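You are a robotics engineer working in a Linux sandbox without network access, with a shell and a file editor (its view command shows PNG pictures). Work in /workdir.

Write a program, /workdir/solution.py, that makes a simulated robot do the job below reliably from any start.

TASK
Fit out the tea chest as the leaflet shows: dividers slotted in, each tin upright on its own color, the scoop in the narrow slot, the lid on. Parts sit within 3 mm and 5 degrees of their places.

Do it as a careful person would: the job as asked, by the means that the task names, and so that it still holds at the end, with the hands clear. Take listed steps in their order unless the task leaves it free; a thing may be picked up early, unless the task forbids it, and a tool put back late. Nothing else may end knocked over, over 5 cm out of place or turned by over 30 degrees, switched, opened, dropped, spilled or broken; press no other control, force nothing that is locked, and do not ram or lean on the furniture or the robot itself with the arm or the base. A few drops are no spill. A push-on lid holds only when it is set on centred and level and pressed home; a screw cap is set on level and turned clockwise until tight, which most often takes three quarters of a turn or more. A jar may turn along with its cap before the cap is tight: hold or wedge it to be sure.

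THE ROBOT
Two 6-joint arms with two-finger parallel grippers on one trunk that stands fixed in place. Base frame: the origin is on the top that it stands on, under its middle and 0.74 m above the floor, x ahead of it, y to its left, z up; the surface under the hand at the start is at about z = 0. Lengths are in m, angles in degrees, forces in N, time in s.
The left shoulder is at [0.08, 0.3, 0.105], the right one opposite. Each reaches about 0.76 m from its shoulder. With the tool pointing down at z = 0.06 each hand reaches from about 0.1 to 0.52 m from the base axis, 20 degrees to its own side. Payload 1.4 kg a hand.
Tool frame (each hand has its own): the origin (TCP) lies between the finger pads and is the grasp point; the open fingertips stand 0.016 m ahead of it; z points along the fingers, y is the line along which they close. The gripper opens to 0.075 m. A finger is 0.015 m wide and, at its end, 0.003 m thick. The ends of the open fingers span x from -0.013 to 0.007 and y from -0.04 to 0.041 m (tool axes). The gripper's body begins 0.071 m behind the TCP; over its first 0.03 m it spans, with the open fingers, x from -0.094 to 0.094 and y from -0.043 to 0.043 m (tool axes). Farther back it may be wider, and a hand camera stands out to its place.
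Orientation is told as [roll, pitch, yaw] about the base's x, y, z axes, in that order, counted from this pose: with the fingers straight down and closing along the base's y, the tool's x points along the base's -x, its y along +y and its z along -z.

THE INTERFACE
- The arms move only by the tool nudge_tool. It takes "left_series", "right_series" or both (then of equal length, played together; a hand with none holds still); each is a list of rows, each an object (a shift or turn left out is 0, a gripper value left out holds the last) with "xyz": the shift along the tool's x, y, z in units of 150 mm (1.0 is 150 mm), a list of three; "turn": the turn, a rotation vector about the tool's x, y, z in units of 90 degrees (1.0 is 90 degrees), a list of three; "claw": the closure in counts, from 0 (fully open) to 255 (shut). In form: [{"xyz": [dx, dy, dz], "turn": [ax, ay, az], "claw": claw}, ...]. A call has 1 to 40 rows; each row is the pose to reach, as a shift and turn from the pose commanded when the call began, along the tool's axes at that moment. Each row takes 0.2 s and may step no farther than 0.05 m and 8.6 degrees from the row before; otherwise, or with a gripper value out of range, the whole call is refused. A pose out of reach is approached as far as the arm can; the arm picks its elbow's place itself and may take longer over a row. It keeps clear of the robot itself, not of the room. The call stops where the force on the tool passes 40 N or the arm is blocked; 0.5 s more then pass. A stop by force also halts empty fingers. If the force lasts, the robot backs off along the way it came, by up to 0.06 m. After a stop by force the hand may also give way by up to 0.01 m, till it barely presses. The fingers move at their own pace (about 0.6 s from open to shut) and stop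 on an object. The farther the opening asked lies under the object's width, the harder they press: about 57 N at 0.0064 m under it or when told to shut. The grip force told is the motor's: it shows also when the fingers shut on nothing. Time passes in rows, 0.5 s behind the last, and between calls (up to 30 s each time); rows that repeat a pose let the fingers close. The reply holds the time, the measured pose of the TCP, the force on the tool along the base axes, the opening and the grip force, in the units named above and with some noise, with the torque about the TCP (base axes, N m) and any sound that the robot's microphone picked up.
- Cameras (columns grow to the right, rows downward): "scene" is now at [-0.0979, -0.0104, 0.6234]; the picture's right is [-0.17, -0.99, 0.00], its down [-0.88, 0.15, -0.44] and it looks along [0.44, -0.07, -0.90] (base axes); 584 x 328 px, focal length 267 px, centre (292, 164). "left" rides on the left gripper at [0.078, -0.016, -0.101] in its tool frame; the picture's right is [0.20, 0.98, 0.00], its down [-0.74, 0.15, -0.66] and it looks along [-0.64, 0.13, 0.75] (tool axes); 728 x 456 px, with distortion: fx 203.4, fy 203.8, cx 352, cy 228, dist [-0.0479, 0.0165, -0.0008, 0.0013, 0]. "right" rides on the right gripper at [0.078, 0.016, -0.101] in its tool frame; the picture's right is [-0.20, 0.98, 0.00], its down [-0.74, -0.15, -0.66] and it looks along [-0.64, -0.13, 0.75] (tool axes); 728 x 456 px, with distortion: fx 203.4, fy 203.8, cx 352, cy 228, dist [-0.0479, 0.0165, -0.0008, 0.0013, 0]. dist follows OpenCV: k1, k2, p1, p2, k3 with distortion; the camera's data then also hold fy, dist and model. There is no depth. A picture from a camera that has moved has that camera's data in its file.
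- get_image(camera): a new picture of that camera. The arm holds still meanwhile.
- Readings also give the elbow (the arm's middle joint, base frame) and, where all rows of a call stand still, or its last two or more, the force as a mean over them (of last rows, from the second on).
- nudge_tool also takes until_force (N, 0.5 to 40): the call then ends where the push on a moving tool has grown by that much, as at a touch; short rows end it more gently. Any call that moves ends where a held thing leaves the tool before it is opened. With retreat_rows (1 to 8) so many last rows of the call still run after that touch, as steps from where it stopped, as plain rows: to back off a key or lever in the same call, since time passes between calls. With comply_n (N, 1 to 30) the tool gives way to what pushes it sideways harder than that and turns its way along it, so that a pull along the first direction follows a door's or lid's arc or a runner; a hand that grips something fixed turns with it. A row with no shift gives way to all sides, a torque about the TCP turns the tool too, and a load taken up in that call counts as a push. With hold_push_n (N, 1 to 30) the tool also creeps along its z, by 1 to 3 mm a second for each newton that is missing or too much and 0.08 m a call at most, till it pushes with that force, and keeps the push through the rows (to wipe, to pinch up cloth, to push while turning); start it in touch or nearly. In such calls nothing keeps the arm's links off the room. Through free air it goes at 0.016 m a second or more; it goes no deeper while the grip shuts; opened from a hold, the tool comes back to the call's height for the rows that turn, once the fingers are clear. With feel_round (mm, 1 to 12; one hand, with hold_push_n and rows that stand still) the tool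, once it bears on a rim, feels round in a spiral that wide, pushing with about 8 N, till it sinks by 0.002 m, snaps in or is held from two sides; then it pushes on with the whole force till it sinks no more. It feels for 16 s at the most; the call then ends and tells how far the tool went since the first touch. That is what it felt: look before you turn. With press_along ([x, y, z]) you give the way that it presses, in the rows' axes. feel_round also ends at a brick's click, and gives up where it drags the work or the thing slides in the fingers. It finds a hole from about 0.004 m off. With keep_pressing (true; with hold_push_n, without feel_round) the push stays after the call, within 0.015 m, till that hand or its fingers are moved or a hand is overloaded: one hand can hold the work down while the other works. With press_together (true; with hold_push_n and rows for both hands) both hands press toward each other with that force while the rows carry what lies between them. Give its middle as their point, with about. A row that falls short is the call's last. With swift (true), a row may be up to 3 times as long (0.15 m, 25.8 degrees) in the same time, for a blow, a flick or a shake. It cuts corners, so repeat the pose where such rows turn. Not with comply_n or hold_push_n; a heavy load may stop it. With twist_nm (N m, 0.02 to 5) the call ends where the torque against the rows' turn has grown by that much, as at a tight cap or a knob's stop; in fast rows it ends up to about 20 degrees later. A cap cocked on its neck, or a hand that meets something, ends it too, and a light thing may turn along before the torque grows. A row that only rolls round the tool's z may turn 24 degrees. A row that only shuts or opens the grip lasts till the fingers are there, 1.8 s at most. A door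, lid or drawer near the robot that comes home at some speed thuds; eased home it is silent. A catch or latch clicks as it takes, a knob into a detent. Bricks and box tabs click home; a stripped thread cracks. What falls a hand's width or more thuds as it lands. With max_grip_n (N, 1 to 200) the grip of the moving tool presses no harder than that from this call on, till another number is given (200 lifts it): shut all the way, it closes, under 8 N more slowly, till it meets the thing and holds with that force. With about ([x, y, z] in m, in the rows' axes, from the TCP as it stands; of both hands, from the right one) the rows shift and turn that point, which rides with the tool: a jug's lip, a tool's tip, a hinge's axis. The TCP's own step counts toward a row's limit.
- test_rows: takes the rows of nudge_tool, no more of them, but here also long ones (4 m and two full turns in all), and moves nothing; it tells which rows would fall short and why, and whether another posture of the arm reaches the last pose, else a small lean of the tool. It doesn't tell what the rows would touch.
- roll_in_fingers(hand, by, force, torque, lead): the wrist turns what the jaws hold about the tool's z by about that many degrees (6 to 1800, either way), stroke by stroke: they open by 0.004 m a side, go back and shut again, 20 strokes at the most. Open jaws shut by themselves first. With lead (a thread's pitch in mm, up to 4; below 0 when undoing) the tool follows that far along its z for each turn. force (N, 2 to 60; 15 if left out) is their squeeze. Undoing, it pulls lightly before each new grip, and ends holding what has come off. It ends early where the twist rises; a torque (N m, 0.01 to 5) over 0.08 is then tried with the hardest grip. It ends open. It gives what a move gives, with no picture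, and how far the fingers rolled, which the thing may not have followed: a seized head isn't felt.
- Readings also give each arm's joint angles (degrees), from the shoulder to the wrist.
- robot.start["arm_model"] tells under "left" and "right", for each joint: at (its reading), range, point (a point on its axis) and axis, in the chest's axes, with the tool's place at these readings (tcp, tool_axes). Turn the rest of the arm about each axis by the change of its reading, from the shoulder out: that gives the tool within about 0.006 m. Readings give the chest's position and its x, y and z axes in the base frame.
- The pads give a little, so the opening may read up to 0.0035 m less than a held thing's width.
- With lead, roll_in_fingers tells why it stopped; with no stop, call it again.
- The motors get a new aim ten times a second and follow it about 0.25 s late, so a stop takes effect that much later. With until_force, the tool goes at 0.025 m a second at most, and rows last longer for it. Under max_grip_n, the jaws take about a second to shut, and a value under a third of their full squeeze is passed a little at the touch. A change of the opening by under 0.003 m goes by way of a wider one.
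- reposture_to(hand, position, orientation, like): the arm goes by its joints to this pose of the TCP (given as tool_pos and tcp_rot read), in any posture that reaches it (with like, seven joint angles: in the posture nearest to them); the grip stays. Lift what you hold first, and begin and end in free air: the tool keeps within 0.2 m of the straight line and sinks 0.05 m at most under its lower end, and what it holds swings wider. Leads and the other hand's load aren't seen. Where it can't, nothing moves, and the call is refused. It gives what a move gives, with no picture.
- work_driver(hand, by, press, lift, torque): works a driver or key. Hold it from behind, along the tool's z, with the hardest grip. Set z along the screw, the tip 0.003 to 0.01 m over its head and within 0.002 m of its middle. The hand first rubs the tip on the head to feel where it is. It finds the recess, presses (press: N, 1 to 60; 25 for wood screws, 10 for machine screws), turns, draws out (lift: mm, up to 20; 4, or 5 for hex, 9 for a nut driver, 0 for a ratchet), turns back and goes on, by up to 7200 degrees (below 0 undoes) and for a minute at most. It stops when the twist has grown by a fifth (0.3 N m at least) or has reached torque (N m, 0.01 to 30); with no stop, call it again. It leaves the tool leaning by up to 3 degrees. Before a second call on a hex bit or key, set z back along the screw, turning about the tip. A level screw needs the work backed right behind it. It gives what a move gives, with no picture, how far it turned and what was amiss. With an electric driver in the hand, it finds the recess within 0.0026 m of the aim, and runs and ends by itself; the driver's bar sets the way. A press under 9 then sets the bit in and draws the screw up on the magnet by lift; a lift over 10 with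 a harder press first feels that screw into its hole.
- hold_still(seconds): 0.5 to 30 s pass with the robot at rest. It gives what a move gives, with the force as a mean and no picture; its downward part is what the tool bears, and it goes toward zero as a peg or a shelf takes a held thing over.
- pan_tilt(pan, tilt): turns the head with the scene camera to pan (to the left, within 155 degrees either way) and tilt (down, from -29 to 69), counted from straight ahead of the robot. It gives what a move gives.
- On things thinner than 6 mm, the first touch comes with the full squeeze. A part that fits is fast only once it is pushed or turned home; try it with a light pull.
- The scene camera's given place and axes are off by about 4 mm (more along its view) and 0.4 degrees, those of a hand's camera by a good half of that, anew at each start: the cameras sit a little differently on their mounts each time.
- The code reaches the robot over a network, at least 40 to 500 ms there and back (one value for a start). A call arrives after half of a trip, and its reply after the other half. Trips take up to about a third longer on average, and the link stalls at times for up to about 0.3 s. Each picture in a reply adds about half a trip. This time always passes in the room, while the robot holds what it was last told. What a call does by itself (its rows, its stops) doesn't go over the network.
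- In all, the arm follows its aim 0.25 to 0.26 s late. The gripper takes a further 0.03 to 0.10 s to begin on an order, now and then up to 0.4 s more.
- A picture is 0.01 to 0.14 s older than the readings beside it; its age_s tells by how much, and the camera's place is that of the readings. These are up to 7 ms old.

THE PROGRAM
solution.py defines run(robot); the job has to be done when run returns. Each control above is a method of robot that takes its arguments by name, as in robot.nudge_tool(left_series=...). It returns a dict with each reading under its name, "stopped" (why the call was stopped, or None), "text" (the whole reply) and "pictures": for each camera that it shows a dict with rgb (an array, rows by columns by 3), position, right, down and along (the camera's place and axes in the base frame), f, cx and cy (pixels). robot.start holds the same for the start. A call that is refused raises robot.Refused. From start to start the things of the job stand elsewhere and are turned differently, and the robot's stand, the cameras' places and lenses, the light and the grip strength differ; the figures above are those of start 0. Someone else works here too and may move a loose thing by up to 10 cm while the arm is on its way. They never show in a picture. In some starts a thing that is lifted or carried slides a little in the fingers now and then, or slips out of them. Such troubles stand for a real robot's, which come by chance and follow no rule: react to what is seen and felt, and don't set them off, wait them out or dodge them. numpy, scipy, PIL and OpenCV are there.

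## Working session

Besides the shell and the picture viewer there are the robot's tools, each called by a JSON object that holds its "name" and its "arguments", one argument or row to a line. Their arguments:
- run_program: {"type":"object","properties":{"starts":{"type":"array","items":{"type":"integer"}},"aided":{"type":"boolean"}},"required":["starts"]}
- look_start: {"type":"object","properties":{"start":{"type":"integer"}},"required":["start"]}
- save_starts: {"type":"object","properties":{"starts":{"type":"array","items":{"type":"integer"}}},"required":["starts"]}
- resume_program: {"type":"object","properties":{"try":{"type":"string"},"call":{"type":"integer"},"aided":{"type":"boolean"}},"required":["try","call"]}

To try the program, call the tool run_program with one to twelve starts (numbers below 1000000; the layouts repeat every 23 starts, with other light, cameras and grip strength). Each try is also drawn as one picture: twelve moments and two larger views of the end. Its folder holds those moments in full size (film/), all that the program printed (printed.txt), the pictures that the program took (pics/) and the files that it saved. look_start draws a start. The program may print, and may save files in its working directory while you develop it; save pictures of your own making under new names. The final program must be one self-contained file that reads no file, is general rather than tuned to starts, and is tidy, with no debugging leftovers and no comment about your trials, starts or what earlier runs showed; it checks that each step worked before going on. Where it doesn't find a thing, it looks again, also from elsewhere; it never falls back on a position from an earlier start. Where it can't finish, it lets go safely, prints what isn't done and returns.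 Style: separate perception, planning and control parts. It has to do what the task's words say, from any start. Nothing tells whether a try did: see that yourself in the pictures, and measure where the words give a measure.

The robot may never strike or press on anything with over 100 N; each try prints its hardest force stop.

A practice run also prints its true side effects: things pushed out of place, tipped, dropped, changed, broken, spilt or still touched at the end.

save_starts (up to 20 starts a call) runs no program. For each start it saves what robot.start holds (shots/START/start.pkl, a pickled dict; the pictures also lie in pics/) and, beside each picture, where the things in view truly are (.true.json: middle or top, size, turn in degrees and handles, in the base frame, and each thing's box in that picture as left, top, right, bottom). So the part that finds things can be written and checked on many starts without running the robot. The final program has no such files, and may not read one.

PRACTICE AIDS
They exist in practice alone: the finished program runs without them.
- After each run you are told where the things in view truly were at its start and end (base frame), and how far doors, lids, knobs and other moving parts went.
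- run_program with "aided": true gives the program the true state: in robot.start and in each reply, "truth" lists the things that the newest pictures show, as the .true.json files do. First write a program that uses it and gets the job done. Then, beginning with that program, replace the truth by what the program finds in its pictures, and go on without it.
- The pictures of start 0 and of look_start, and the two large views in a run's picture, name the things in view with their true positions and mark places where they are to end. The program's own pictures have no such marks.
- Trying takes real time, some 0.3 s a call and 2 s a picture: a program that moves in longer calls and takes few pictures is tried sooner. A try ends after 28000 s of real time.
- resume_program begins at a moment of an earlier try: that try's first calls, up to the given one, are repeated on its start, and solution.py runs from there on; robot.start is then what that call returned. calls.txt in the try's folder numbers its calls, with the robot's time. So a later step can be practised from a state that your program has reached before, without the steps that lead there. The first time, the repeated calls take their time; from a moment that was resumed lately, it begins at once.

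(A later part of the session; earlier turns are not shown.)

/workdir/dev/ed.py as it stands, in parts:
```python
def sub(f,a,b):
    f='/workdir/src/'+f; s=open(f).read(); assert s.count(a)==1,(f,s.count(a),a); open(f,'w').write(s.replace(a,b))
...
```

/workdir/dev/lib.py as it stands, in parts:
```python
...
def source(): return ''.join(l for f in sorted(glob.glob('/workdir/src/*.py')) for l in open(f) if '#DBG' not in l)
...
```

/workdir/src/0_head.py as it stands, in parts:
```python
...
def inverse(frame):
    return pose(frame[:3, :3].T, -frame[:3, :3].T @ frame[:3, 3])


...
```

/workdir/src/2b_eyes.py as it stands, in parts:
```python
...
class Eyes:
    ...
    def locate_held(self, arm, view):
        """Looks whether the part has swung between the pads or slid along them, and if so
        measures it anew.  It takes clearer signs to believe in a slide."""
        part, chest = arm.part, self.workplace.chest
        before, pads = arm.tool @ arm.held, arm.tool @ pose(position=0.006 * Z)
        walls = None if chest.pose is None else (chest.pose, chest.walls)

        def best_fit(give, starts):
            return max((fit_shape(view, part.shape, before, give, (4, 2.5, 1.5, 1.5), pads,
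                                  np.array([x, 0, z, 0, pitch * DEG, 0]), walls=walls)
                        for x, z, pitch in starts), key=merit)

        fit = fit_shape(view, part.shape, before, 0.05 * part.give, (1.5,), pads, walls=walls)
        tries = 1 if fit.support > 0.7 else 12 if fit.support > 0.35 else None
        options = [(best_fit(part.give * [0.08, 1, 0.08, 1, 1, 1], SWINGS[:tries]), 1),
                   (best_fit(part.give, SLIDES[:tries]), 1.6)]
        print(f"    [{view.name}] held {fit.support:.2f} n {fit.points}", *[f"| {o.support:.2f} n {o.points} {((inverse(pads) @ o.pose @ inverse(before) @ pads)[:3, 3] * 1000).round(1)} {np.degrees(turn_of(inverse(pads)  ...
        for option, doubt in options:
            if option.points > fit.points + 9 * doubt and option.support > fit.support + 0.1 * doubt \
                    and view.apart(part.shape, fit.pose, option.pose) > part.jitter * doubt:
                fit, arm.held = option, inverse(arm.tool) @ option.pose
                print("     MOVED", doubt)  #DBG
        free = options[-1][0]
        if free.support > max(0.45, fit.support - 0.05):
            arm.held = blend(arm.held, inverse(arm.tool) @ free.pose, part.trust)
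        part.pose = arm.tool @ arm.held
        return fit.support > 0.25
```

```bash
cd /workdir/dev; cp -r ../src /tmp/src_bak17; cat > /tmp/e.py <<'EOF'
from ed import *
sub('2b_eyes.py', '''        for option, doubt in options:
            if option.points > fit.points + 9 * doubt and''', '''        for option, doubt in options:
            if part.slim and (inverse(arm.tool) @ option.pose)[2, 3] < arm.held[2, 3] - 0.002:
                continue      # its weight can only draw it out of the fingers
            if option.points > fit.points + 9 * doubt and''')
EOF
cat ed.py; grep -n "slim" ../src/*; cat ../src/1b_things.py
```

```text
def sub(f,a,b):
    f='/workdir/src/'+f; s=open(f).read(); assert s.count(a)==1,(f,s.count(a),a); open(f,'w').write(s.replace(a,b))
def between(f,a,b,new):
    f='/workdir/src/'+f; s=open(f).read(); assert s.count(a)==1,(f,s.count(a),a); i=s.index(a); j=s.index(b,i+1) if b else len(s); open(f,'w').write(s[:i]+new+s[j:])
../src/1b_things.py:12:    needs enough support, and is checked against its lookalike poses.  A slim thing doesn't tell its
../src/1b_things.py:18:    turns, lookalikes, stances, enough, slim, astray = (0,), [], [], 0.55, False, False
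../src/1b_things.py:251:    width, margin, play, slim = 2 * HANDLE_HALF, 0.023, 0.002, True
../src/2b_eyes.py:296:        if thing.slim:

# ======================================================================================
# The things of the job
# ======================================================================================


class Thing:
    """Something on the table.  What stands in it (parts with their seats) moves along with it.

    A search for its pattern tries the given yaws.  From one score on the thing is likely to be there,
    and from another, to which its edges add, it is sure to be.  A fit of its shape in a new place
    needs enough support, and is checked against its lookalike poses.  A slim thing doesn't tell its
    own distance and lean well.  One that is astray needn't stand on the table: it is sought in each
    of its stances, which are poses over a spot of the table.
    """

    yaws, likely, sure, errors = np.radians(range(0, 360, 4)), 0.85, 1.27, (0.0005, 0.3 * DEG)
    turns, lookalikes, stances, enough, slim, astray = (0,), [], [], 0.55, False, False
    name = colour = shape = pattern = blocks = landmarks = None

    def __init__(self):
        self.pose = None
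        self.contents = {}
        self.measured = None      # where a hand's camera last found it
        self.refuted = []      # places where it was sought in vain since then

    @property
    def top(self):
        return (self.blocks[:, 2] + self.blocks[:, 5]).max()

    @property
    def searches(self):
        """The stances in which it is sought, each with its pattern and yaws."""
        return [(stance, moved_pattern(self.pattern, stance), self.yaws)
                for stance in (self.stances if self.astray else [upright()])]

    def move_to(self, frame):
        self.pose = frame
        for part, seat in self.contents.items():
            part.pose = None if frame is None else frame @ seat @ part.offset
            part.measured = part.measured if frame is None else part.pose

    def alike(self, frame):
        """Of the poses that look like the given one, the one turned most like the thing's."""
        return max((frame @ upright(yaw=yaw) for yaw in self.turns), key=lambda f: f[:3, 0] @ self.pose[:3, 0])

    def bodies(self, frame):
        """Points on each of the thing's blocks."""
        return [carry(frame, row[:3] + (np.vstack([circle(row[6], z, 12) for z in (-row[5], 0, row[5])]) if row[6]
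                                        else hull_points(np.array([-row[3:6], row[3:6]]), 0.02)))
                for row in self.blocks]

    def outline(self, frame):
        return np.vstack(self.bodies(frame))


class Chest(Thing):
    name, errors, enough = "chest", (0.0006, 0.25 * DEG, 0.0006, 0.15 * DEG), 0.45
    blocks = np.array([block(solid) for solid in chest_shape().solids])

    @property
    def tins(self):
        return [part for part in self.contents if isinstance(part, Tin)]

    @property
    def shape(self):
        return sum((part.shape.moved(seat) for part, seat in self.contents.items() if isinstance(part, Divider)),
                   chest_shape([tin.colour for tin in self.tins]))

    @property
    def landmarks(self):
        """The tops of its tins, which can be picked out from much farther off than its own edges."""
        tops = [loop(carry(self.contents[tin] @ tin.offset, circle(TIN_TOP, TIN_HEIGHT)), TINTS[tin.colour])
                for tin in self.tins]
        return Shape(tops) if len(tops) > 1 else None

    @property
    def walls(self):
        """The boxes that hide what goes into it."""
        return np.vstack([self.shape.solids] + [tin.shape.moved(tin.seat).solids for tin in self.tins])

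    @property
    def pattern(self):
        return chest_pattern([tin.colour for tin in self.tins])

    @property
    def sure(self):
        return 1.2 - 0.03 * len(self.tins)


class Rest(Thing):
    name, yaws, errors = "divider rest", np.radians(range(0, 360, 2)), (0.001, 0.5 * DEG)
    sure, enough = 1.2, 0.45
    landmarks = Shape(lumps=[(corners(box(-0.055, 0.055, -0.05, 0.05, 0.0005, REST_TOP - 0.0005)), -PALE)])
    blocks = np.array([block(box(-0.055, 0.055, -0.05, 0.05, 0, REST_TOP))]
                      + [block(box(s * 0.032, s * 0.05, -0.045, 0.045, 0, 0.02)) for s in (-1, 1)])

    @property
    def shape(self):
        return sum((part.shape.moved(seat) for part, seat in self.contents.items()), rest_shape())

    @property
    def lookalikes(self):
        """It looks much the same when turned about the middle of what stands in it."""
        rows = [seat[1, 3] for seat in self.contents.values()]
        return [upright(0, min(rows) + max(rows), 0, np.pi)] if rows else []

    @property
    def pattern(self):
        return rest_pattern([(part.half_length, seat[1, 3]) for part, seat in self.contents.items()])


class Leaflet(Thing):
    name, yaws, pattern = "leaflet", np.radians(range(-12, 13, 3)), leaflet_pattern()
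    blocks = np.array([block(box(0.5 * z, 0.19, -0.21, 0.21, z, z + 0.03)) for z in np.arange(0, 0.26, 0.03)])


class Part(Thing):
    """A thing that goes into the chest, where it sinks by its depth into its seat.

    It looks the same after each of its turns.  The fingers come to it open by a margin more than
    its width, and if need be graze its neighbours; between the chest's walls they open by its
    release only.  Play is how well it must be lined up to go in.
    Give is how far it may slide in the fingers (shifts and turns in the tool's axes), and trust
    the weight of each new look at it there.  Leeway is how far it may lie from its seat (in its
    own axes), and tolerance how far it is left lying, which grows so that it isn't set anew for ever.
    """

    turns, depth, rise, relay_cost = (0, np.pi), RIM - FLOOR, 0.045, 2.5
    jitter, trust, tolerance, graze, release = 0.8, 0.0, 0.002, 0.0015, 0.004
    give = np.array([0.004, 0.00005, 0.004, 0.05 * DEG, 5 * DEG, 0.05 * DEG])
    leeway = np.array([0.002, 0.002, 0.0002, 0.2 * DEG, 0.2 * DEG, 2 * DEG])
    seat = width = margin = play = None
    grips = grip_costs = ()
    offset = upright()      # from its seat in the chest or the rest, as measured last
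    tries = 0      # to get it right in the chest; for the lid, since the chest was measured
    fallen = None      # stands in for it while it is astray

    def is_home(self):
        distance, angle = gap_between(self.offset, upright())
        return distance < self.tolerance + 0.0002 * self.tries and angle < 3 * DEG

    def width_at(self, grip):
        return self.width

    def drop(self, frame):
        """Notes that it has gone astray near a pose."""
        self.astray = bool(self.stances)
        self.pose = self.measured = stood_up(frame, 0)

    def add_grips(self, x, z, yaws, tilts):
        """Tool poses with their costs.  The middle of the fingers' last 16 mm is at (x, 0, z);
        the hand's camera is toward the yaw, and the hand leans that way by the tilt."""
        self.grips = np.array([*self.grips, *(
            upright(x, 0, z, yaw * DEG) @ pose(turn(tilt * DEG * Y) @ FINGERS_DOWN)
            @ pose(position=-0.008 * Z) for yaw in yaws for tilt in tilts)])
        self.grip_costs += tuple((tilt / (24 if tilt > 0 else 16)) ** 2 for _ in yaws for tilt in tilts)


class Divider(Part):
    width, margin, play = 2 * DIVIDER_HALF, 0.023, 0.002
    jitter, tolerance, relay_cost, enough = 0.3, 0.0025, 12, 0.4
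    errors, lookalikes = (0.003, 5 * DEG), [upright(y=y) for y in (-0.0035, 0.0035)]
    leeway = np.array([0.002, 0.001, 0.0001, DEG, 0.05 * DEG, DEG])

    def __init__(self, name, half_length, grip_x, seat, **notches):
        super().__init__()
        self.name, self.half_length, self.seat = name, half_length, seat
        self.shape, self.pattern = divider_shape(half_length, **notches), divider_pattern([(half_length, 0)], 0)
        self.blocks = np.array([block(box(-half_length, half_length, -DIVIDER_HALF, DIVIDER_HALF,
                                          0, DIVIDER_HEIGHT))])
        self.add_grips(grip_x, DIVIDER_HEIGHT - 0.016, [0], range(-24, 37, 6))


class Tin(Part):
    width, margin, play, trust = 2 * TIN_RADIUS, 0.021, 0.0013, 0.5
    turns, yaws, errors = tuple(np.radians(range(0, 360, 15))), np.radians(range(0, 180, 15)), (0.001, DEG)
    blocks = np.array([post(TIN_RADIUS, 0, TIN_HEIGHT)])
    upper_part = np.vstack([circle(TIN_RADIUS, z, 16) for z in (0.035, TIN_HEIGHT)])

    def __init__(self, colour):
        super().__init__()
        self.name, self.colour, self.seat = colour + " tin", colour, upright(*cell_centre(colour), FLOOR)
        self.shape, self.pattern = tin_shape(colour), tin_pattern(colour)
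        self.sure = {"black": 1.27, "yellow": 1.2}.get(colour, 1.1)
        self.add_grips(0, TIN_HEIGHT - 0.009, [0], range(-12, 49, 6))

    def drop(self, frame):
        self.fallen = FallenTin(self)
        self.fallen.drop(frame)


def tipped(height, slope):
    """The pose of a fallen tin with its middle at a height and its cap raised by so many degrees."""
    return pose(turn(-slope * DEG * Y), height * Z) @ upright(z=-TIN_RADIUS)


class FallenTin(Part):
    """A tin that may lie in any way; its frame is that of one on its side.  It is taken near its cap,
    so that the hand can stand it up.  Where there is no room for that, it is first laid down in the
    open, and for that it may be taken anywhere, even by its ends."""

    width, margin, graze, turns, astray, is_found = Tin.width, 0.012, 0.005, (0,), True, False
    coloured, bare = tin_spots([0.008, 0.041], 1, [0.019]), tin_spots([0.049, 0.055], -1, [0.008, 0.017])
    skin, core = tin_shell(0), tin_shell(0.01)
    yaws = np.radians(range(0, 360, 15))
    lookalikes = ([upright(sum(TIN_BAND) - TIN_HEIGHT, yaw=np.pi)] + [tipped(TIN_RADIUS, slope) for slope in (-20, 20)]
                  + [upright(yaw=yaw * DEG) for yaw in (-20, 20)])
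    stances = ([tipped(TIN_RADIUS, 0)] + [tipped(z, slope) for z in (0.03, 0.076) for slope in (-90, 90)]
               + [tipped(0.06, slope) for slope in (-60, -40, -20, 0, 20, 40, 60)] + [tipped(0.085, 0)])
    blocks = np.array([block(box(-TIN_HEIGHT / 2, TIN_HEIGHT / 2, -TIN_RADIUS, TIN_RADIUS, 0, 2 * TIN_RADIUS))])

    def __init__(self, tin):
        super().__init__()
        self.name, self.tin, self.colour, self.pose = "fallen " + tin.name, tin, tin.colour, tin.pose
        self.shape, self.paint = fallen_tin_shape(tin.colour), {"black": "dark"}.get(tin.colour, tin.colour)
        self.add_grips(0, TIN_HEIGHT - 0.009, range(0, 360, 30), [-12, 9, 30])
        self.grips = LYING @ self.grips
        self.add_grips(0.019, TIN_RADIUS + 0.001, [0], [39, 42, 45])
        self.add_grips(0.019, TIN_RADIUS + 0.001, [180], [-39, -36, -33])
        self.add_grips(-0.012, TIN_RADIUS + 0.001, [0], [-36])
        self.add_grips(-0.012, TIN_RADIUS + 0.001, [180], [42])
        self.add_grips(0, TIN_RADIUS + 0.003, [0, 90, 180, 270], [-30, -15, 0, 15, 30, 45])
        for x in (-0.016, 0.016):
            self.add_grips(x, TIN_RADIUS + 0.003, [0, 180], [-15, 0, 15, 30])

    @property
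    def searches(self):
        return [(stance, moved_pattern(self.tin.pattern, stance @ LYING), Tin.yaws) if stance[2, 0] > 0.99 else
                (stance, fallen_tin_pattern(self.paint, stance @ LYING), self.yaws if stance[2, 0] > -0.99 else [0])
                for stance in self.stances]

    def shapes_at(self, frame):
        """The shapes for a rough and a fine fit near a pose.  Its steel shows too faintly for the first."""
        if frame[2, 0] > 0.99:
            return [self.tin.shape.moved(LYING)] * 2
        return [Shape([self.shape.edges], self.shape.lumps[1:2], self.shape.solids), self.shape]

    def width_at(self, grip):
        return TIN_HEIGHT if abs(grip[0, 1]) > 0.9 else Tin.width

    def alike(self, frame):
        axis = frame[:3, 0]
        side = np.cross(self.pose[:3, 2] if axis @ self.pose[:3, 0] > 0.9 else Z + 0.01 * X, axis)
        rotation = nearest_rotation(np.column_stack([axis, side, np.cross(axis, side)]))
        return pose(rotation, carry(frame, TIN_RADIUS * Z)) @ upright(z=-TIN_RADIUS)


class Scoop(Part):
    name, shape, pattern, likely = "scoop", scoop_shape(), scoop_pattern(), 0.91
    width, margin, play, slim = 2 * HANDLE_HALF, 0.023, 0.002, True
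    turns, seat, errors, rise = (0,), upright(0, SLOT_Y, FLOOR), (0.002, 3 * DEG), 0.072
    tolerance, graze, release = 0.0025, 0.005, 0.0055
    blocks = np.array([block(box(-0.075, BOWL, -HANDLE_HALF, HANDLE_HALF, 0, HANDLE_TOP)),
                       block(box(BOWL, 0.075, -0.015, 0.015, 0, 0.018))])

    def __init__(self):
        super().__init__()
        self.add_grips(0, HANDLE_TOP - 0.001, [0, 180], range(-12, 31, 6))


class Lid(Part):
    name, shape, pattern, likely, sure = "lid", lid_shape(), lid_pattern(), 0.95, 1.4
    width, margin = 2 * KNOB_RADIUS, 0.028
    stances = ([upright(z=z) for z in (0, 0.022, 0.044, 0.066)]
               + [pose(turn(14 * DEG * axis), 0.028 * Z) for axis in circle(1, 0, 8)])
    yaws, seat, depth = np.radians(range(0, 180, 4)), upright(0, 0, LEDGE), FLOOR + TIN_HEIGHT - LEDGE
    lookalikes, relay_cost = [upright(yaw=np.pi / 2)], 6
    give = np.array([0.003, 0.001, 0.003, 2 * DEG, 3 * DEG, 3 * DEG])
    blocks = np.array([block(box(-0.095, 0.095, -0.0885, 0.0885, 0, LID_TOP)), post(KNOB_RADIUS, LID_TOP, KNOB_TOP)])

    def __init__(self):
        super().__init__()
        self.add_grips(0, KNOB_TOP - 0.009, range(0, 180, 30), range(-8, 33, 8))

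    def is_home(self):
        """A lid whose sides all lie below the top of the lip is held in place by it."""
        x, y, z = self.offset[:3, 3]
        return z + 0.09 * lean_of(self.offset) < 0.0035 and np.hypot(x, y) < 0.007


class Workplace:
    """All things, as far as their places are known."""

    def __init__(self):
        self.chest, self.rest, self.leaflets = Chest(), Rest(), []
        self.dividers = [Divider("long divider", 0.086, 0, upright(0, CELLS_Y, FLOOR),
                                 top_notches=(-PITCH / 2, PITCH / 2))]
        self.dividers += [Divider(f"{order} short divider", 0.0575, -0.02,
                                  upright(s * PITCH / 2, CELLS_Y, FLOOR, np.pi / 2), bottom_notches=(0,))
                          for order, s in (("first", -1), ("second", 1))]
        self.rest.contents = {part: upright(0, (1 - i) * REST_PITCH, REST_TOP)
                              for i, part in enumerate(self.dividers)}
        self.tins = [Tin(colour) for colour in CELLS]
        self.scoop, self.lid = Scoop(), Lid()
        self.parts = self.dividers + self.tins + [self.scoop, self.lid]
        self.left_end = 0.0      # the y up to which the job's own things have been found

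    @property
    def things(self):
        return [self.chest, self.rest, *self.leaflets, *(part.fallen or part for part in self.parts)]

    def others(self, skip=None):
        """The things whose places are known."""
        return [thing for thing in self.things if thing is not skip and thing.pose is not None]

    def obstacles(self, skip):
        """Things count where they are known to be, or else where they were measured last."""
        places = [(thing.measured if thing.pose is None else thing.pose, thing.blocks)
                  for thing in self.things if thing is not skip]
        return [(frame, blocks) for frame, blocks in places if frame is not None]

    def could_lie(self, fallen, frame, slack=0.0):
        """Whether a fallen tin at a pose would rest on something, and not reach into the table or the chest."""
        def room(points, things):
            points = carry(frame, points)
            return min(distance_to([(thing.pose, thing.blocks) for thing in things], points).min(), points[:, 2].min())

        return (room(fallen.core, [self.chest, *self.chest.contents]) > -slack / 4
                and room(fallen.skin, self.others(fallen)) < 0.008 + slack)

    def settle(self, fallen):
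        """Gives a fallen tin up if it turns out to stand on the table or in its own cell, and tells so."""
        tin, frame = fallen.tin, fallen.pose @ LYING
        offset = inverse(self.chest.pose @ tin.seat) @ frame
        if lean_of(frame) > 9 * DEG:
            return False
        if np.linalg.norm(offset[:3, 3]) < 0.012:
            self.chest.contents[tin], tin.fallen = tin.seat, None
            self.chest.move_to(self.chest.pose)
        elif frame[2, 3] < 0.012 and distance_to(self.obstacles(fallen), frame[:3, 3]) > 0.012:
            tin.pose, tin.measured, tin.fallen = stood_up(frame, TIN_HEIGHT), frame, None
        return tin.fallen is None

    def note_slip(self, part, frame):
        """A divider or the scoop that slips out right over its seat drops into it."""
        if isinstance(part, (Divider, Scoop)) and self.chest.pose is not None:
            for seat in (part.seat @ upright(yaw=yaw) for yaw in part.turns):
                if stray(part.outline(upright()), self.chest.pose @ seat, frame) < 0.005:
                    self.chest.contents[part] = seat
                    self.chest.move_to(self.chest.pose)
        if self.holder(part) is part:
            part.drop(frame)

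    def holder(self, part):
        """The chest or the rest that a part stands in, else the part itself."""
        return next((thing for thing in (self.chest, self.rest) if part in thing.contents), part)
```

```bash
cd /workdir/dev; PYTHONPATH=.:$PYTHONPATH python3 /tmp/e.py && sed -n 392,425p ../src/2b_eyes.py; python3 -c "import lib; open('/workdir/solution.py','w').write(lib.source())"; python3 lint.py; wc -l ../solution.py; grep -n "DBG\|print(" ../solution.py; cp ../solution.py /tmp/cand_058.py
```

```text
        return fit.pose, frame

    def locate_held(self, arm, view):
        """Looks whether the part has swung between the pads or slid along them, and if so
        measures it anew.  It takes clearer signs to believe in a slide."""
        part, chest = arm.part, self.workplace.chest
        before, pads = arm.tool @ arm.held, arm.tool @ pose(position=0.006 * Z)
        walls = None if chest.pose is None else (chest.pose, chest.walls)

        def best_fit(give, starts):
            return max((fit_shape(view, part.shape, before, give, (4, 2.5, 1.5, 1.5), pads,
                                  np.array([x, 0, z, 0, pitch * DEG, 0]), walls=walls)
                        for x, z, pitch in starts), key=merit)

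        fit = fit_shape(view, part.shape, before, 0.05 * part.give, (1.5,), pads, walls=walls)
        tries = 1 if fit.support > 0.7 else 12 if fit.support > 0.35 else None
        options = [(best_fit(part.give * [0.08, 1, 0.08, 1, 1, 1], SWINGS[:tries]), 1),
                   (best_fit(part.give, SLIDES[:tries]), 1.6)]
        print(f"    [{view.name}] held {fit.support:.2f} n {fit.points}", *[f"| {o.support:.2f} n {o.points} {((inverse(pads) @ o.pose @ inverse(before) @ pads)[:3, 3] * 1000).round(1)} {np.degrees(turn_of(inverse(pads) @ o.pose @ inverse(before) @ pads)).round(1)}" for o, _ in options])  #DBG
        for option, doubt in options:
            if part.slim and (inverse(arm.tool) @ option.pose)[2, 3] < arm.held[2, 3] - 0.002:
                continue      # its weight can only draw it out of the fingers
            if option.points > fit.points + 9 * doubt and option.support > fit.support + 0.1 * doubt \
                    and view.apart(part.shape, fit.pose, option.pose) > part.jitter * doubt:
                fit, arm.held = option, inverse(arm.tool) @ option.pose
                print("     MOVED", doubt)  #DBG
        free = options[-1][0]
        if free.support > max(0.45, fit.support - 0.05):
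            arm.held = blend(arm.held, inverse(arm.tool) @ free.pose, part.trust)
        part.pose = arm.tool @ arm.held
        return fit.support > 0.25
unused local scan score
unused local scan score
unused arg width_at grip
unused arg width_at self
unused arg enter attempt
never given loop spacing
never given divider_shape top_notches
never given divider_shape bottom_notches
never given hidden_by slack
never given lump_outlines spacing
prints [(2557, 'print(f"While withdrawing, {error}.")'), (2570, 'print(f"Stopped, as {error}.")'), (2573, 'print(f"Not in place: {\', \'.join(part.name for part in self.to_do())}.")')]
2578 lines
2577 ../solution.py
2557:                print(f"While withdrawing, {error}.")
2570:            print(f"Stopped, as {error}.")
2573:            print(f"Not in place: {', '.join(part.name for part in self.to_do())}.")
```

{"name": "run_program", "arguments": {
  "starts": [400,401,402,403,404,405,406,407,408,409,410,411],
  "aided": false
}}

```text
start 400: the program ran to its end; ended at 726 s after 332 calls; force stops 0; side effects: none; picture: runs/058_start400/film.png
truly, at the start (base frame, m): tea chest middle [0.254, 0.184, 0.023], turned 11.0 degrees; long divider middle [0.303, -0.063, 0.027], turned -118.0 degrees; short divider middle [0.271, -0.046, 0.027], turned -118.0 degrees; short divider middle [0.24, -0.028, 0.027], turned -118.0 degrees; red tea tin middle [0.185, 0.375, 0.03], turned -148.0 degrees; green tea tin middle [0.378, 0.426, 0.03], turned 89.0 degrees; blue tea tin middle [0.451, 0.54, 0.03], turned -3.0 degrees; yellow tea tin middle [0.271, 0.398, 0.03], turned -16.0 degrees; purple tea tin middle [0.221, 0.562, 0.03], turned 143.0 degrees; black tea tin middle [0.629, 0.542, 0.03],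 turned -104.0 degrees; tea scoop middle [0.103, 0.463, 0.009], turned -19.0 degrees; tea chest lid middle [0.463, -0.097, 0.032], turned -4.0 degrees; candelabra arm middle [0.349, -0.416, 0.051], turned 0.0 degrees; candelabra arm middle [0.349, -0.463, 0.051], turned 0.0 degrees; small tier middle [0.255, 0.71, 0.017], turned -90.0 degrees; candelabra arm middle [0.349, -0.51, 0.051], turned 0.0 degrees
truly, at the end (base frame, m): tea chest middle [0.255, 0.183, 0.023], turned 11.0 degrees; long divider middle [0.25, 0.205, 0.027], turned 12.0 degrees; short divider middle [0.222, 0.2, 0.027], turned -79.0 degrees; short divider middle [0.278, 0.211, 0.027], turned -79.0 degrees; red tea tin middle [0.189, 0.221, 0.038], turned -107.0 degrees; green tea tin middle [0.244, 0.233, 0.038], turned 9.0 degrees; blue tea tin middle [0.3, 0.245, 0.038], turned -51.0 degrees; yellow tea tin middle [0.201, 0.166, 0.038], turned -169.0 degrees; purple tea tin middle [0.256, 0.177, 0.038], turned 19.0 degrees; black tea tin middle [0.312, 0.189, 0.038], turned -153.0 degrees; tea scoop middle [0.267, 0.126, 0.017], turned 11.0 degrees; tea chest lid middle [0.255, 0.184, 0.07], turned 11.0 degrees

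start 401: the program ran to its end; ended at 582 s after 289 calls; force stops 0; side effects: none; picture: runs/058_start401/film.png
truly, at the start (base frame, m): tea chest middle [0.29, 0.098, 0.023], turned 167.0 degrees; long divider middle [0.257, -0.138, 0.027], turned -106.0 degrees; short divider middle [0.222, -0.128, 0.027], turned -106.0 degrees; short divider middle [0.188, -0.118, 0.027], turned -106.0 degrees; red tea tin middle [0.085, 0.139, 0.03], turned 46.0 degrees; green tea tin middle [0.518, 0.468, 0.03], turned -101.0 degrees; blue tea tin middle [0.475, 0.103, 0.03], turned 89.0 degrees; yellow tea tin middle [0.182, 0.488, 0.03], turned -172.0 degrees; purple tea tin middle [0.455, 0.208, 0.03], turned 166.0 degrees; black tea tin middle [0.323, 0.389, 0.03], turned 133.0 degrees; tea scoop middle [0.219, 0.352, 0.009], turned 81.0 degrees; tea chest lid middle [0.407, -0.134, 0.032], turned -94.0 degrees; candelabra arm middle [0.349, -0.516, 0.051], turned 0.0 degrees; divider rest middle [0.222, -0.128, 0.01], turned -106.0 degrees; leaflet middle [0.619, 0.12, 0.133], turned -90.0 degrees; candelabra arm middle [0.349, -0.563, 0.051], turned 0.0 degrees
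truly, at the end (base frame, m): tea chest middle [0.286, 0.097, 0.023], turned 166.0 degrees; long divider middle [0.281, 0.076, 0.027], turned -14.0 degrees; short divider middle [0.309, 0.069, 0.027], turned -104.0 degrees; short divider middle [0.254, 0.083, 0.027], turned -104.0 degrees; red tea tin middle [0.329, 0.035, 0.038], turned -164.0 degrees; green tea tin middle [0.274, 0.049, 0.038], turned -175.0 degrees; blue tea tin middle [0.219, 0.063, 0.038], turned 30.0 degrees; yellow tea tin middle [0.344, 0.09, 0.038], turned 159.0 degrees; purple tea tin middle [0.288, 0.104, 0.038], turned -58.0 degrees; black tea tin middle [0.233, 0.117, 0.038], turned 29.0 degrees; tea scoop middle [0.299, 0.155, 0.017], turned 166.0 degrees; tea chest lid middle [0.287, 0.098, 0.07], turned -14.0 degrees

start 402: the program ran to its end; ended at 579 s after 297 calls; force stops 0; side effects: none; picture: runs/058_start402/film.png
truly, at the start (base frame, m): tea chest middle [0.384, -0.01, 0.023], turned 89.0 degrees; long divider middle [0.255, -0.186, 0.027], turned -83.0 degrees; short divider middle [0.219, -0.191, 0.027], turned -83.0 degrees; short divider middle [0.183, -0.195, 0.027], turned -83.0 degrees; red tea tin middle [0.522, 0.348, 0.03], turned -175.0 degrees; green tea tin middle [0.152, 0.201, 0.03], turned -144.0 degrees; blue tea tin middle [0.213, 0.05, 0.03], turned 110.0 degrees; yellow tea tin middle [0.43, 0.354, 0.03], turned 46.0 degrees; purple tea tin middle [0.399, 0.272, 0.03], turned 74.0 degrees; black tea tin middle [0.397, 0.198, 0.03], turned -101.0 degrees; tea scoop middle [0.279, 0.19, 0.009], turned -118.0 degrees; tea chest lid middle [0.478, -0.354, 0.032], turned -172.0 degrees; divider rest middle [0.219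, -0.191, 0.01], turned -83.0 degrees; large tier middle [0.42, 0.52, 0.017], turned -90.0 degrees; small tier middle [0.255, 0.51, 0.017], turned -90.0 degrees; candelabra arm middle [0.349, -0.616, 0.051], turned 0.0 degrees
truly, at the end (base frame, m): tea chest middle [0.383, -0.008, 0.023], turned 89.0 degrees; long divider middle [0.361, -0.007, 0.027], turned -91.0 degrees; short divider middle [0.361, -0.035, 0.027], turned 179.0 degrees; short divider middle [0.362, 0.021, 0.027], turned 179.0 degrees; red tea tin middle [0.33, -0.062, 0.038], turned 140.0 degrees; green tea tin middle [0.333, -0.007, 0.038], turned 48.0 degrees; blue tea tin middle [0.334, 0.05, 0.038], turned 140.0 degrees; yellow tea tin middle [0.387, -0.063, 0.038], turned -14.0 degrees; purple tea tin middle [0.389, -0.008, 0.038], turned 28.0 degrees; black tea tin middle [0.39, 0.05, 0.038], turned -102.0 degrees; tea scoop middle [0.441, -0.009, 0.017], turned 89.0 degrees; tea chest lid middle [0.384, -0.009, 0.07], turned -91.0 degrees

start 403: the program ran to its end; ended at 810 s after 330 calls; force stops 0; side effects: none; picture: runs/058_start403/film.png
truly, at the start (base frame, m): tea chest middle [0.31, 0.151, 0.023], turned -7.0 degrees; long divider middle [0.195, -0.143, 0.027], turned -113.0 degrees; short divider middle [0.162, -0.129, 0.027], turned -113.0 degrees; short divider middle [0.129, -0.115, 0.027], turned -113.0 degrees; red tea tin middle [0.396, 0.389, 0.03], turned -22.0 degrees; green tea tin middle [0.568, 0.491, 0.03], turned -41.0 degrees; blue tea tin middle [0.153, 0.14, 0.03], turned -74.0 degrees; yellow tea tin middle [0.51, 0.391, 0.03], turned 15.0 degrees; purple tea tin middle [0.226, 0.488, 0.03], turned 116.0 degrees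; black tea tin middle [0.462, 0.304, 0.03], turned -136.0 degrees; tea scoop middle [0.261, 0.387, 0.009], turned -158.0 degrees; tea chest lid middle [0.404, -0.076, 0.032], turned 1.0 degrees; candelabra arm middle [0.349, -0.516, 0.051], turned 0.0 degrees; leaflet middle [0.619, 0.12, 0.133], turned -90.0 degrees; candelabra arm middle [0.349, -0.563, 0.051], turned 0.0 degrees; divider rest middle [0.162, -0.129, 0.01], turned -113.0 degrees
truly, at the end (base frame, m): tea chest middle [0.31, 0.15, 0.023], turned -7.0 degrees; tea chest lid middle [0.31, 0.15, 0.07], turned -7.0 degrees

start 404: the program ran to its end; ended at 794 s after 373 calls; force stops 0; side effects: none; picture: runs/058_start404/film.png
truly, at the start (base frame, m): tea chest middle [0.331, -0.219, 0.023], turned -95.0 degrees; long divider middle [0.278, -0.426, 0.027], turned -89.0 degrees; short divider middle [0.242, -0.426, 0.027], turned -89.0 degrees; short divider middle [0.206, -0.427, 0.027], turned -89.0 degrees; red tea tin middle [0.371, -0.014, 0.03], turned 167.0 degrees; green tea tin middle [0.373, 0.178, 0.03], turned 133.0 degrees; blue tea tin middle [0.097, 0.025, 0.03], turned -179.0 degrees; yellow tea tin middle [0.217, -0.023, 0.03], turned -65.0 degrees; purple tea tin middle [0.427, 0.072, 0.03], turned 156.0 degrees; black tea tin middle [0.654, 0.106, 0.03], turned -47.0 degrees; tea scoop middle [0.108, -0.158, 0.009], turned -18.0 degrees; tea chest lid middle [0.414, -0.45, 0.032], turned -88.0 degrees; large tier middle [0.42, 0.32, 0.017], turned -90.0 degrees; divider rest middle [0.242, -0.426, 0.01], turned -89.0 degrees; small tier middle [0.255, 0.31, 0.017], turned -90.0 degrees; crown middle [0.275, 0.415, 0.011], turned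 -90.0 degrees
truly, at the end (base frame, m): tea chest middle [0.335, -0.218, 0.023], turned -94.0 degrees; long divider middle [0.356, -0.219, 0.027], turned 86.0 degrees; short divider middle [0.358, -0.191, 0.027], turned -4.0 degrees; short divider middle [0.354, -0.248, 0.027], turned -4.0 degrees; green tea tin middle [0.383, -0.222, 0.038], turned 84.0 degrees; blue tea tin middle [0.38, -0.278, 0.038], turned 117.0 degrees; yellow tea tin middle [0.332, -0.16, 0.038], turned -99.0 degrees; purple tea tin middle [0.327, -0.217, 0.038], turned 90.0 degrees; black tea tin middle [0.324, -0.273, 0.038], turned -95.0 degrees; tea scoop middle [0.278, -0.212, 0.017], turned -95.0 degrees; tea chest lid middle [0.334, -0.217, 0.07], turned -94.0 degrees

start 405: the program ran to its end; ended at 656 s after 294 calls; force stops 0; side effects: none; picture: runs/058_start405/film.png
truly, at the start (base frame, m): tea chest middle [0.356, -0.279, 0.023], turned -157.0 degrees; long divider middle [0.188, -0.518, 0.027], turned -109.0 degrees; short divider middle [0.154, -0.506, 0.027], turned -109.0 degrees; short divider middle [0.12, -0.495, 0.027], turned -109.0 degrees; red tea tin middle [0.168, -0.24, 0.03], turned -39.0 degrees; green tea tin middle [0.391, 0.037, 0.03], turned -63.0 degrees; blue tea tin middle [0.127, -0.077, 0.03], turned -112.0 degrees; yellow tea tin middle [0.445, -0.051, 0.03], turned -124.0 degrees; purple tea tin middle [0.277, 0.002, 0.03], turned -173.0 degrees; black tea tin middle [0.306, -0.077, 0.03], turned -83.0 degrees; tea scoop middle [0.148, 0.0, 0.009], turned -2.0 degrees; tea chest lid middle [0.451, -0.58, 0.032], turned -170.0 degrees; large tier middle [0.42, 0.22, 0.017], turned -90.0 degrees; medium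 tier middle [0.44, 0.385, 0.017], turned -90.0 degrees; crown middle [0.275, 0.315, 0.011], turned -90.0 degrees; small tier middle [0.255, 0.21, 0.017], turned -90.0 degrees
truly, at the end (base frame, m): tea chest middle [0.357, -0.279, 0.023], turned -156.0 degrees; short divider middle [0.34, -0.31, 0.027], turned -67.0 degrees; red tea tin middle [0.429, -0.302, 0.038], turned -135.0 degrees; green tea tin middle [0.379, -0.325, 0.038], turned -115.0 degrees; blue tea tin middle [0.324, -0.349, 0.038], turned 167.0 degrees; yellow tea tin middle [0.407, -0.25, 0.038], turned -85.0 degrees; purple tea tin middle [0.354, -0.272, 0.038], turned -89.0 degrees; black tea tin middle [0.303, -0.295, 0.038], turned -74.0 degrees; tea scoop middle [0.334, -0.225, 0.017], turned -157.0 degrees; tea chest lid middle [0.358, -0.278, 0.07], turned -157.0 degrees; divider rest middle [0.156, -0.508, 0.01], turned -109.0 degrees

start 406: the program ran to its end; ended at 973 s after 383 calls; force stops 0; side effects: tc rest on the floor; picture: runs/058_start406/film.png
truly, at the start (base frame, m): tea chest middle [0.245, -0.281, 0.023], turned -9.0 degrees; long divider middle [0.223, -0.568, 0.027], turned -116.0 degrees; short divider middle [0.191, -0.552, 0.027], turned -116.0 degrees; short divider middle [0.158, -0.536, 0.027], turned -116.0 degrees; red tea tin middle [0.568, 0.038, 0.03], turned 155.0 degrees; green tea tin middle [0.469, 0.09, 0.03], turned -117.0 degrees; blue tea tin middle [0.372, -0.127, 0.03], turned 138.0 degrees; yellow tea tin middle [0.447, -0.204, 0.03], turned -172.0 degrees; purple tea tin middle [0.088, -0.077, 0.03], turned 127.0 degrees; black tea tin middle [0.235, -0.059, 0.03], turned 83.0 degrees; tea scoop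 middle [0.37, -0.003, 0.009], turned 170.0 degrees; tea chest lid middle [0.413, -0.56, 0.032], turned -88.0 degrees; large tier middle [0.42, 0.22, 0.017], turned -90.0 degrees; medium tier middle [0.44, 0.385, 0.017], turned -90.0 degrees; crown middle [0.275, 0.315, 0.011], turned -90.0 degrees; small tier middle [0.255, 0.21, 0.017], turned -90.0 degrees
truly, at the end (base frame, m): tea chest middle [0.245, -0.275, 0.023], turned -7.0 degrees; long divider middle [0.247, -0.253, 0.027], turned -7.0 degrees; short divider middle [0.219, -0.25, 0.027], turned 83.0 degrees; short divider middle [0.276, -0.256, 0.027], turned 83.0 degrees; red tea tin middle [0.195, -0.217, 0.038], turned 133.0 degrees; green tea tin middle [0.251, -0.226, 0.038], turned 115.0 degrees; blue tea tin middle [0.307, -0.231, 0.038], turned 70.0 degrees; yellow tea tin middle [0.188, -0.275, 0.038], turned 46.0 degrees; purple tea tin middle [0.244, -0.282, 0.038], turned 165.0 degrees; black tea tin middle [0.3, -0.288, 0.038], turned -28.0 degrees; tea scoop middle [0.237, -0.332, 0.017], turned -7.0 degrees; tea chest lid middle [0.244, -0.275, 0.07], turned -7.0 degrees

start 407: the program crashed; ended at 609 s after 293 calls; force stops 0; side effects: none; picture: runs/058_start407/film.png
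truly, at the start (base frame, m): tea chest middle [0.353, 0.109, 0.023], turned 10.0 degrees; long divider middle [0.277, -0.175, 0.027], turned -90.0 degrees; short divider middle [0.241, -0.175, 0.027], turned -90.0 degrees; short divider middle [0.205, -0.174, 0.027], turned -90.0 degrees; red tea tin middle [0.161, 0.308, 0.03], turned -136.0 degrees; green tea tin middle [0.5, 0.485, 0.03], turned 81.0 degrees; blue tea tin middle [0.247, -0.043, 0.03], turned 175.0 degrees; yellow tea tin middle [0.381, 0.473, 0.03], turned 109.0 degrees; purple tea tin middle [0.256, 0.354, 0.03], turned 104.0 degrees; black tea tin middle [0.456, 0.365, 0.03], turned -43.0 degrees; tea scoop middle [0.36, 0.314, 0.009], turned 85.0 degrees; tea chest lid middle [0.41, -0.14, 0.032], turned 83.0 degrees; candelabra arm middle [0.349, -0.516, 0.051], turned 0.0 degrees; divider rest middle [0.241, -0.175, 0.01], turned -90.0 degrees; candelabra arm middle [0.349, -0.563, 0.051], turned 0.0 degrees; leaflet middle [0.619, 0.12, 0.133], turned -90.0 degrees
truly, at the end (base frame, m): tea chest middle [0.355, 0.108, 0.023], turned 10.0 degrees; tea chest lid middle [0.355, 0.109, 0.07], turned -170.0 degrees; leaflet middle [0.619, 0.12, 0.133], turned -90.0 degrees; divider rest middle [0.245, -0.175, 0.01], turned -91.0 degrees
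Traceback (most recent call last):
  File "solution.py", line 2577, in run
    Job(robot).run()
    ~~~~~~~~~~~~~~^^
  File "solution.py", line 2568, in run
    self.fit_in(self.to_do()[0])
    ~~~~~~~~~~~^^^^^^^^^^^^^^^^^
  File "solution.py", line 2537, in fit_in
    if self.advance(part):
       ~~~~~~~~~~~~^^^^^^
  File "solution.py", line 2489, in advance
    return self.fetch(part)
           ~~~~~~~~~~^^^^^^
  File "solution.py", line 2472, in fetch
    if self.to_do()[0] is not part:
       ~~~~~~~~~~~~^^^
IndexError: list index out of range

start 408: the program ran to its end; ended at 1069 s after 445 calls; force stops 0; side effects: none; picture: runs/058_start408/film.png
truly, at the start (base frame, m): tea chest middle [0.22, 0.006, 0.023], turned 176.0 degrees; long divider middle [0.224, -0.204, 0.027], turned -78.0 degrees; short divider middle [0.189, -0.212, 0.027], turned -78.0 degrees; short divider middle [0.153, -0.22, 0.027], turned -78.0 degrees; red tea tin middle [0.398, 0.057, 0.03], turned 27.0 degrees; green tea tin middle [0.492, 0.366, 0.03], turned -91.0 degrees; blue tea tin middle [0.261, 0.239, 0.03], turned -102.0 degrees; yellow tea tin middle [0.412, -0.103, 0.03], turned 78.0 degrees; purple tea tin middle [0.516, 0.293, 0.03], turned -103.0 degrees; black tea tin middle [0.424, 0.164, 0.03], turned -73.0 degrees; tea scoop middle [0.385, 0.27, 0.009], turned 28.0 degrees; tea chest lid middle [0.413, -0.247, 0.032], turned -86.0 degrees; large tier middle [0.42, 0.52, 0.017], turned -90.0 degrees; divider rest middle [0.189, -0.212, 0.01], turned -78.0 degrees; small tier middle [0.255, 0.51, 0.017], turned -90.0 degrees; candelabra arm middle [0.349, -0.616, 0.051], turned 0.0 degrees
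truly, at the end (base frame, m): tea chest middle [0.221, 0.008, 0.023], turned 177.0 degrees; long divider middle [0.219, -0.014, 0.027], turned 177.0 degrees; short divider middle [0.248, -0.015, 0.027], turned -93.0 degrees; short divider middle [0.191, -0.012, 0.027], turned -93.0 degrees; red tea tin middle [0.275, -0.045, 0.038], turned 13.0 degrees; green tea tin middle [0.217, -0.042, 0.038], turned -124.0 degrees; blue tea tin middle [0.16, -0.041, 0.038], turned -16.0 degrees; yellow tea tin middle [0.279, 0.011, 0.038], turned 148.0 degrees; purple tea tin middle [0.22, 0.015, 0.038], turned -16.0 degrees; black tea tin middle [0.164, 0.018, 0.038], turned -121.0 degrees; tea scoop middle [0.224, 0.068, 0.017], turned 177.0 degrees; tea chest lid middle [0.221, 0.009, 0.07], turned -3.0 degrees

start 409: the program ran to its end; ended at 664 s after 352 calls; force stops 0; side effects: none; picture: runs/058_start409/film.png
truly, at the start (base frame, m): tea chest middle [0.36, 0.035, 0.023], turned -103.0 degrees; long divider middle [0.205, -0.154, 0.027], turned -93.0 degrees; short divider middle [0.169, -0.152, 0.027], turned -93.0 degrees; short divider middle [0.133, -0.15, 0.027], turned -93.0 degrees; red tea tin middle [0.369, 0.255, 0.03], turned 52.0 degrees; green tea tin middle [0.538, 0.311, 0.03], turned 2.0 degrees; blue tea tin middle [0.158, -0.041, 0.03], turned 3.0 degrees; yellow tea tin middle [0.324, 0.38, 0.03], turned -47.0 degrees; purple tea tin middle [0.134, 0.133, 0.03], turned -6.0 degrees; black tea tin middle [0.447, 0.268, 0.03], turned -176.0 degrees; tea scoop middle [0.24, 0.224, 0.009], turned -176.0 degrees; tea chest lid middle [0.404, -0.221, 0.032], turned -86.0 degrees; large tier middle [0.42, 0.52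, 0.017], turned -90.0 degrees; small tier middle [0.255, 0.51, 0.017], turned -90.0 degrees; divider rest middle [0.169, -0.152, 0.01], turned -93.0 degrees; candelabra arm middle [0.349, -0.616, 0.051], turned 0.0 degrees
truly, at the end (base frame, m): tea chest middle [0.355, 0.036, 0.023], turned -102.0 degrees; long divider middle [0.377, 0.032, 0.027], turned -102.0 degrees; short divider middle [0.383, 0.059, 0.027], turned -12.0 degrees; short divider middle [0.371, 0.004, 0.027], turned -12.0 degrees; red tea tin middle [0.416, 0.082, 0.038], turned -6.0 degrees; green tea tin middle [0.404, 0.025, 0.038], turned -69.0 degrees; blue tea tin middle [0.392, -0.031, 0.038], turned -56.0 degrees; yellow tea tin middle [0.361, 0.094, 0.038], turned 165.0 degrees; purple tea tin middle [0.35, 0.037, 0.038], turned 41.0 degrees; tea scoop middle [0.298, 0.049, 0.017], turned -102.0 degrees; tea chest lid middle [0.355, 0.037, 0.07], turned -102.0 degrees

start 410: the program ran to its end; ended at 948 s after 383 calls; force stops 0; side effects: none; picture: runs/058_start410/film.png
truly, at the start (base frame, m): tea chest middle [0.269, -0.192, 0.023], turned -174.0 degrees; long divider middle [0.199, -0.416, 0.027], turned -56.0 degrees; short divider middle [0.169, -0.436, 0.027], turned -56.0 degrees; short divider middle [0.139, -0.457, 0.027], turned -56.0 degrees; red tea tin middle [0.397, 0.042, 0.03], turned -27.0 degrees; green tea tin middle [0.308, -0.018, 0.03], turned -63.0 degrees; blue tea tin middle [0.318, 0.177, 0.03], turned -10.0 degrees; yellow tea tin middle [0.611, 0.105, 0.03], turned 162.0 degrees; purple tea tin middle [0.15, -0.022, 0.03], turned 178.0 degrees; black tea tin middle [0.405, 0.207, 0.03], turned -175.0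 degrees; tea scoop middle [0.455, -0.23, 0.009], turned -76.0 degrees; tea chest lid middle [0.405, -0.469, 0.032], turned -90.0 degrees; large tier middle [0.42, 0.32, 0.017], turned -90.0 degrees; small tier middle [0.255, 0.31, 0.017], turned -90.0 degrees; crown middle [0.275, 0.415, 0.011], turned -90.0 degrees; medium tier middle [0.44, 0.485, 0.017], turned -90.0 degrees
truly, at the end (base frame, m): tea chest middle [0.27, -0.191, 0.023], turned -174.0 degrees; long divider middle [0.272, -0.213, 0.027], turned 6.0 degrees; short divider middle [0.3, -0.211, 0.027], turned 96.0 degrees; short divider middle [0.243, -0.215, 0.027], turned 96.0 degrees; red tea tin middle [0.331, -0.236, 0.038], turned -34.0 degrees; green tea tin middle [0.274, -0.24, 0.038], turned -73.0 degrees; blue tea tin middle [0.218, -0.248, 0.038], turned -5.0 degrees; yellow tea tin middle [0.326, -0.179, 0.038], turned -149.0 degrees; purple tea tin middle [0.27, -0.184, 0.038], turned 153.0 degrees; black tea tin middle [0.213, -0.189, 0.038], turned 80.0 degrees; tea scoop middle [0.264, -0.133, 0.017], turned -176.0 degrees; tea chest lid middle [0.27, -0.19, 0.07], turned 6.0 degrees

start 411: the program ran to its end; ended at 559 s after 239 calls; force stops 0; side effects: none; picture: runs/058_start411/film.png
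truly, at the start (base frame, m): tea chest middle [0.229, -0.32, 0.023], turned -4.0 degrees; long divider middle [0.217, -0.542, 0.027], turned -113.0 degrees; short divider middle [0.184, -0.527, 0.027], turned -113.0 degrees; short divider middle [0.151, -0.513, 0.027], turned -113.0 degrees; red tea tin middle [0.169, -0.139, 0.03], turned -11.0 degrees; green tea tin middle [0.571, 0.0, 0.03], turned -114.0 degrees; blue tea tin middle [0.303, -0.094, 0.03], turned 63.0 degrees; yellow tea tin middle [0.389, -0.007, 0.03], turned -93.0 degrees; purple tea tin middle [0.075, -0.148, 0.03], turned 147.0 degrees; black tea tin middle [0.386, -0.361, 0.03], turned -6.0 degrees; tea scoop middle [0.232, 0.084, 0.009], turned -19.0 degrees; tea chest lid middle [0.435, -0.631, 0.032], turned -79.0 degrees; large tier middle [0.42, 0.22, 0.017], turned -90.0 degrees; medium tier middle [0.44, 0.385, 0.017], turned -90.0 degrees; crown middle [0.275, 0.315, 0.011], turned -90.0 degrees; small tier middle [0.255, 0.21, 0.017], turned -90.0 degrees
truly, at the end (base frame, m): tea chest middle [0.231, -0.318, 0.023], turned -4.0 degrees; long divider middle [0.232, -0.296, 0.027], turned -4.0 degrees; short divider middle [0.26, -0.298, 0.027], turned 86.0 degrees; red tea tin middle [0.177, -0.265, 0.038], turned -105.0 degrees; green tea tin middle [0.234, -0.268, 0.038], turned -179.0 degrees; blue tea tin middle [0.291, -0.271, 0.038], turned 28.0 degrees; yellow tea tin middle [0.389, -0.007, 0.03], turned -93.0 degrees; purple tea tin middle [-0.01, -0.141, 0.03], turned 146.0 degrees; black tea tin middle [0.287, -0.328, 0.038], turned -25.0 degrees; tea scoop middle [0.232, 0.084, 0.009], turned -19.0 degrees; tea chest lid middle [0.435, -0.631, 0.032], turned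 -79.0 degrees
Stopped, as the right arm was stopped: out of reach.
While withdrawing, the right arm was stopped: out of reach.
While withdrawing, the right arm was stopped: out of reach.
While withdrawing, the right arm was stopped: out of reach.
Not in place: purple tin, yellow tin, scoop, lid.
```

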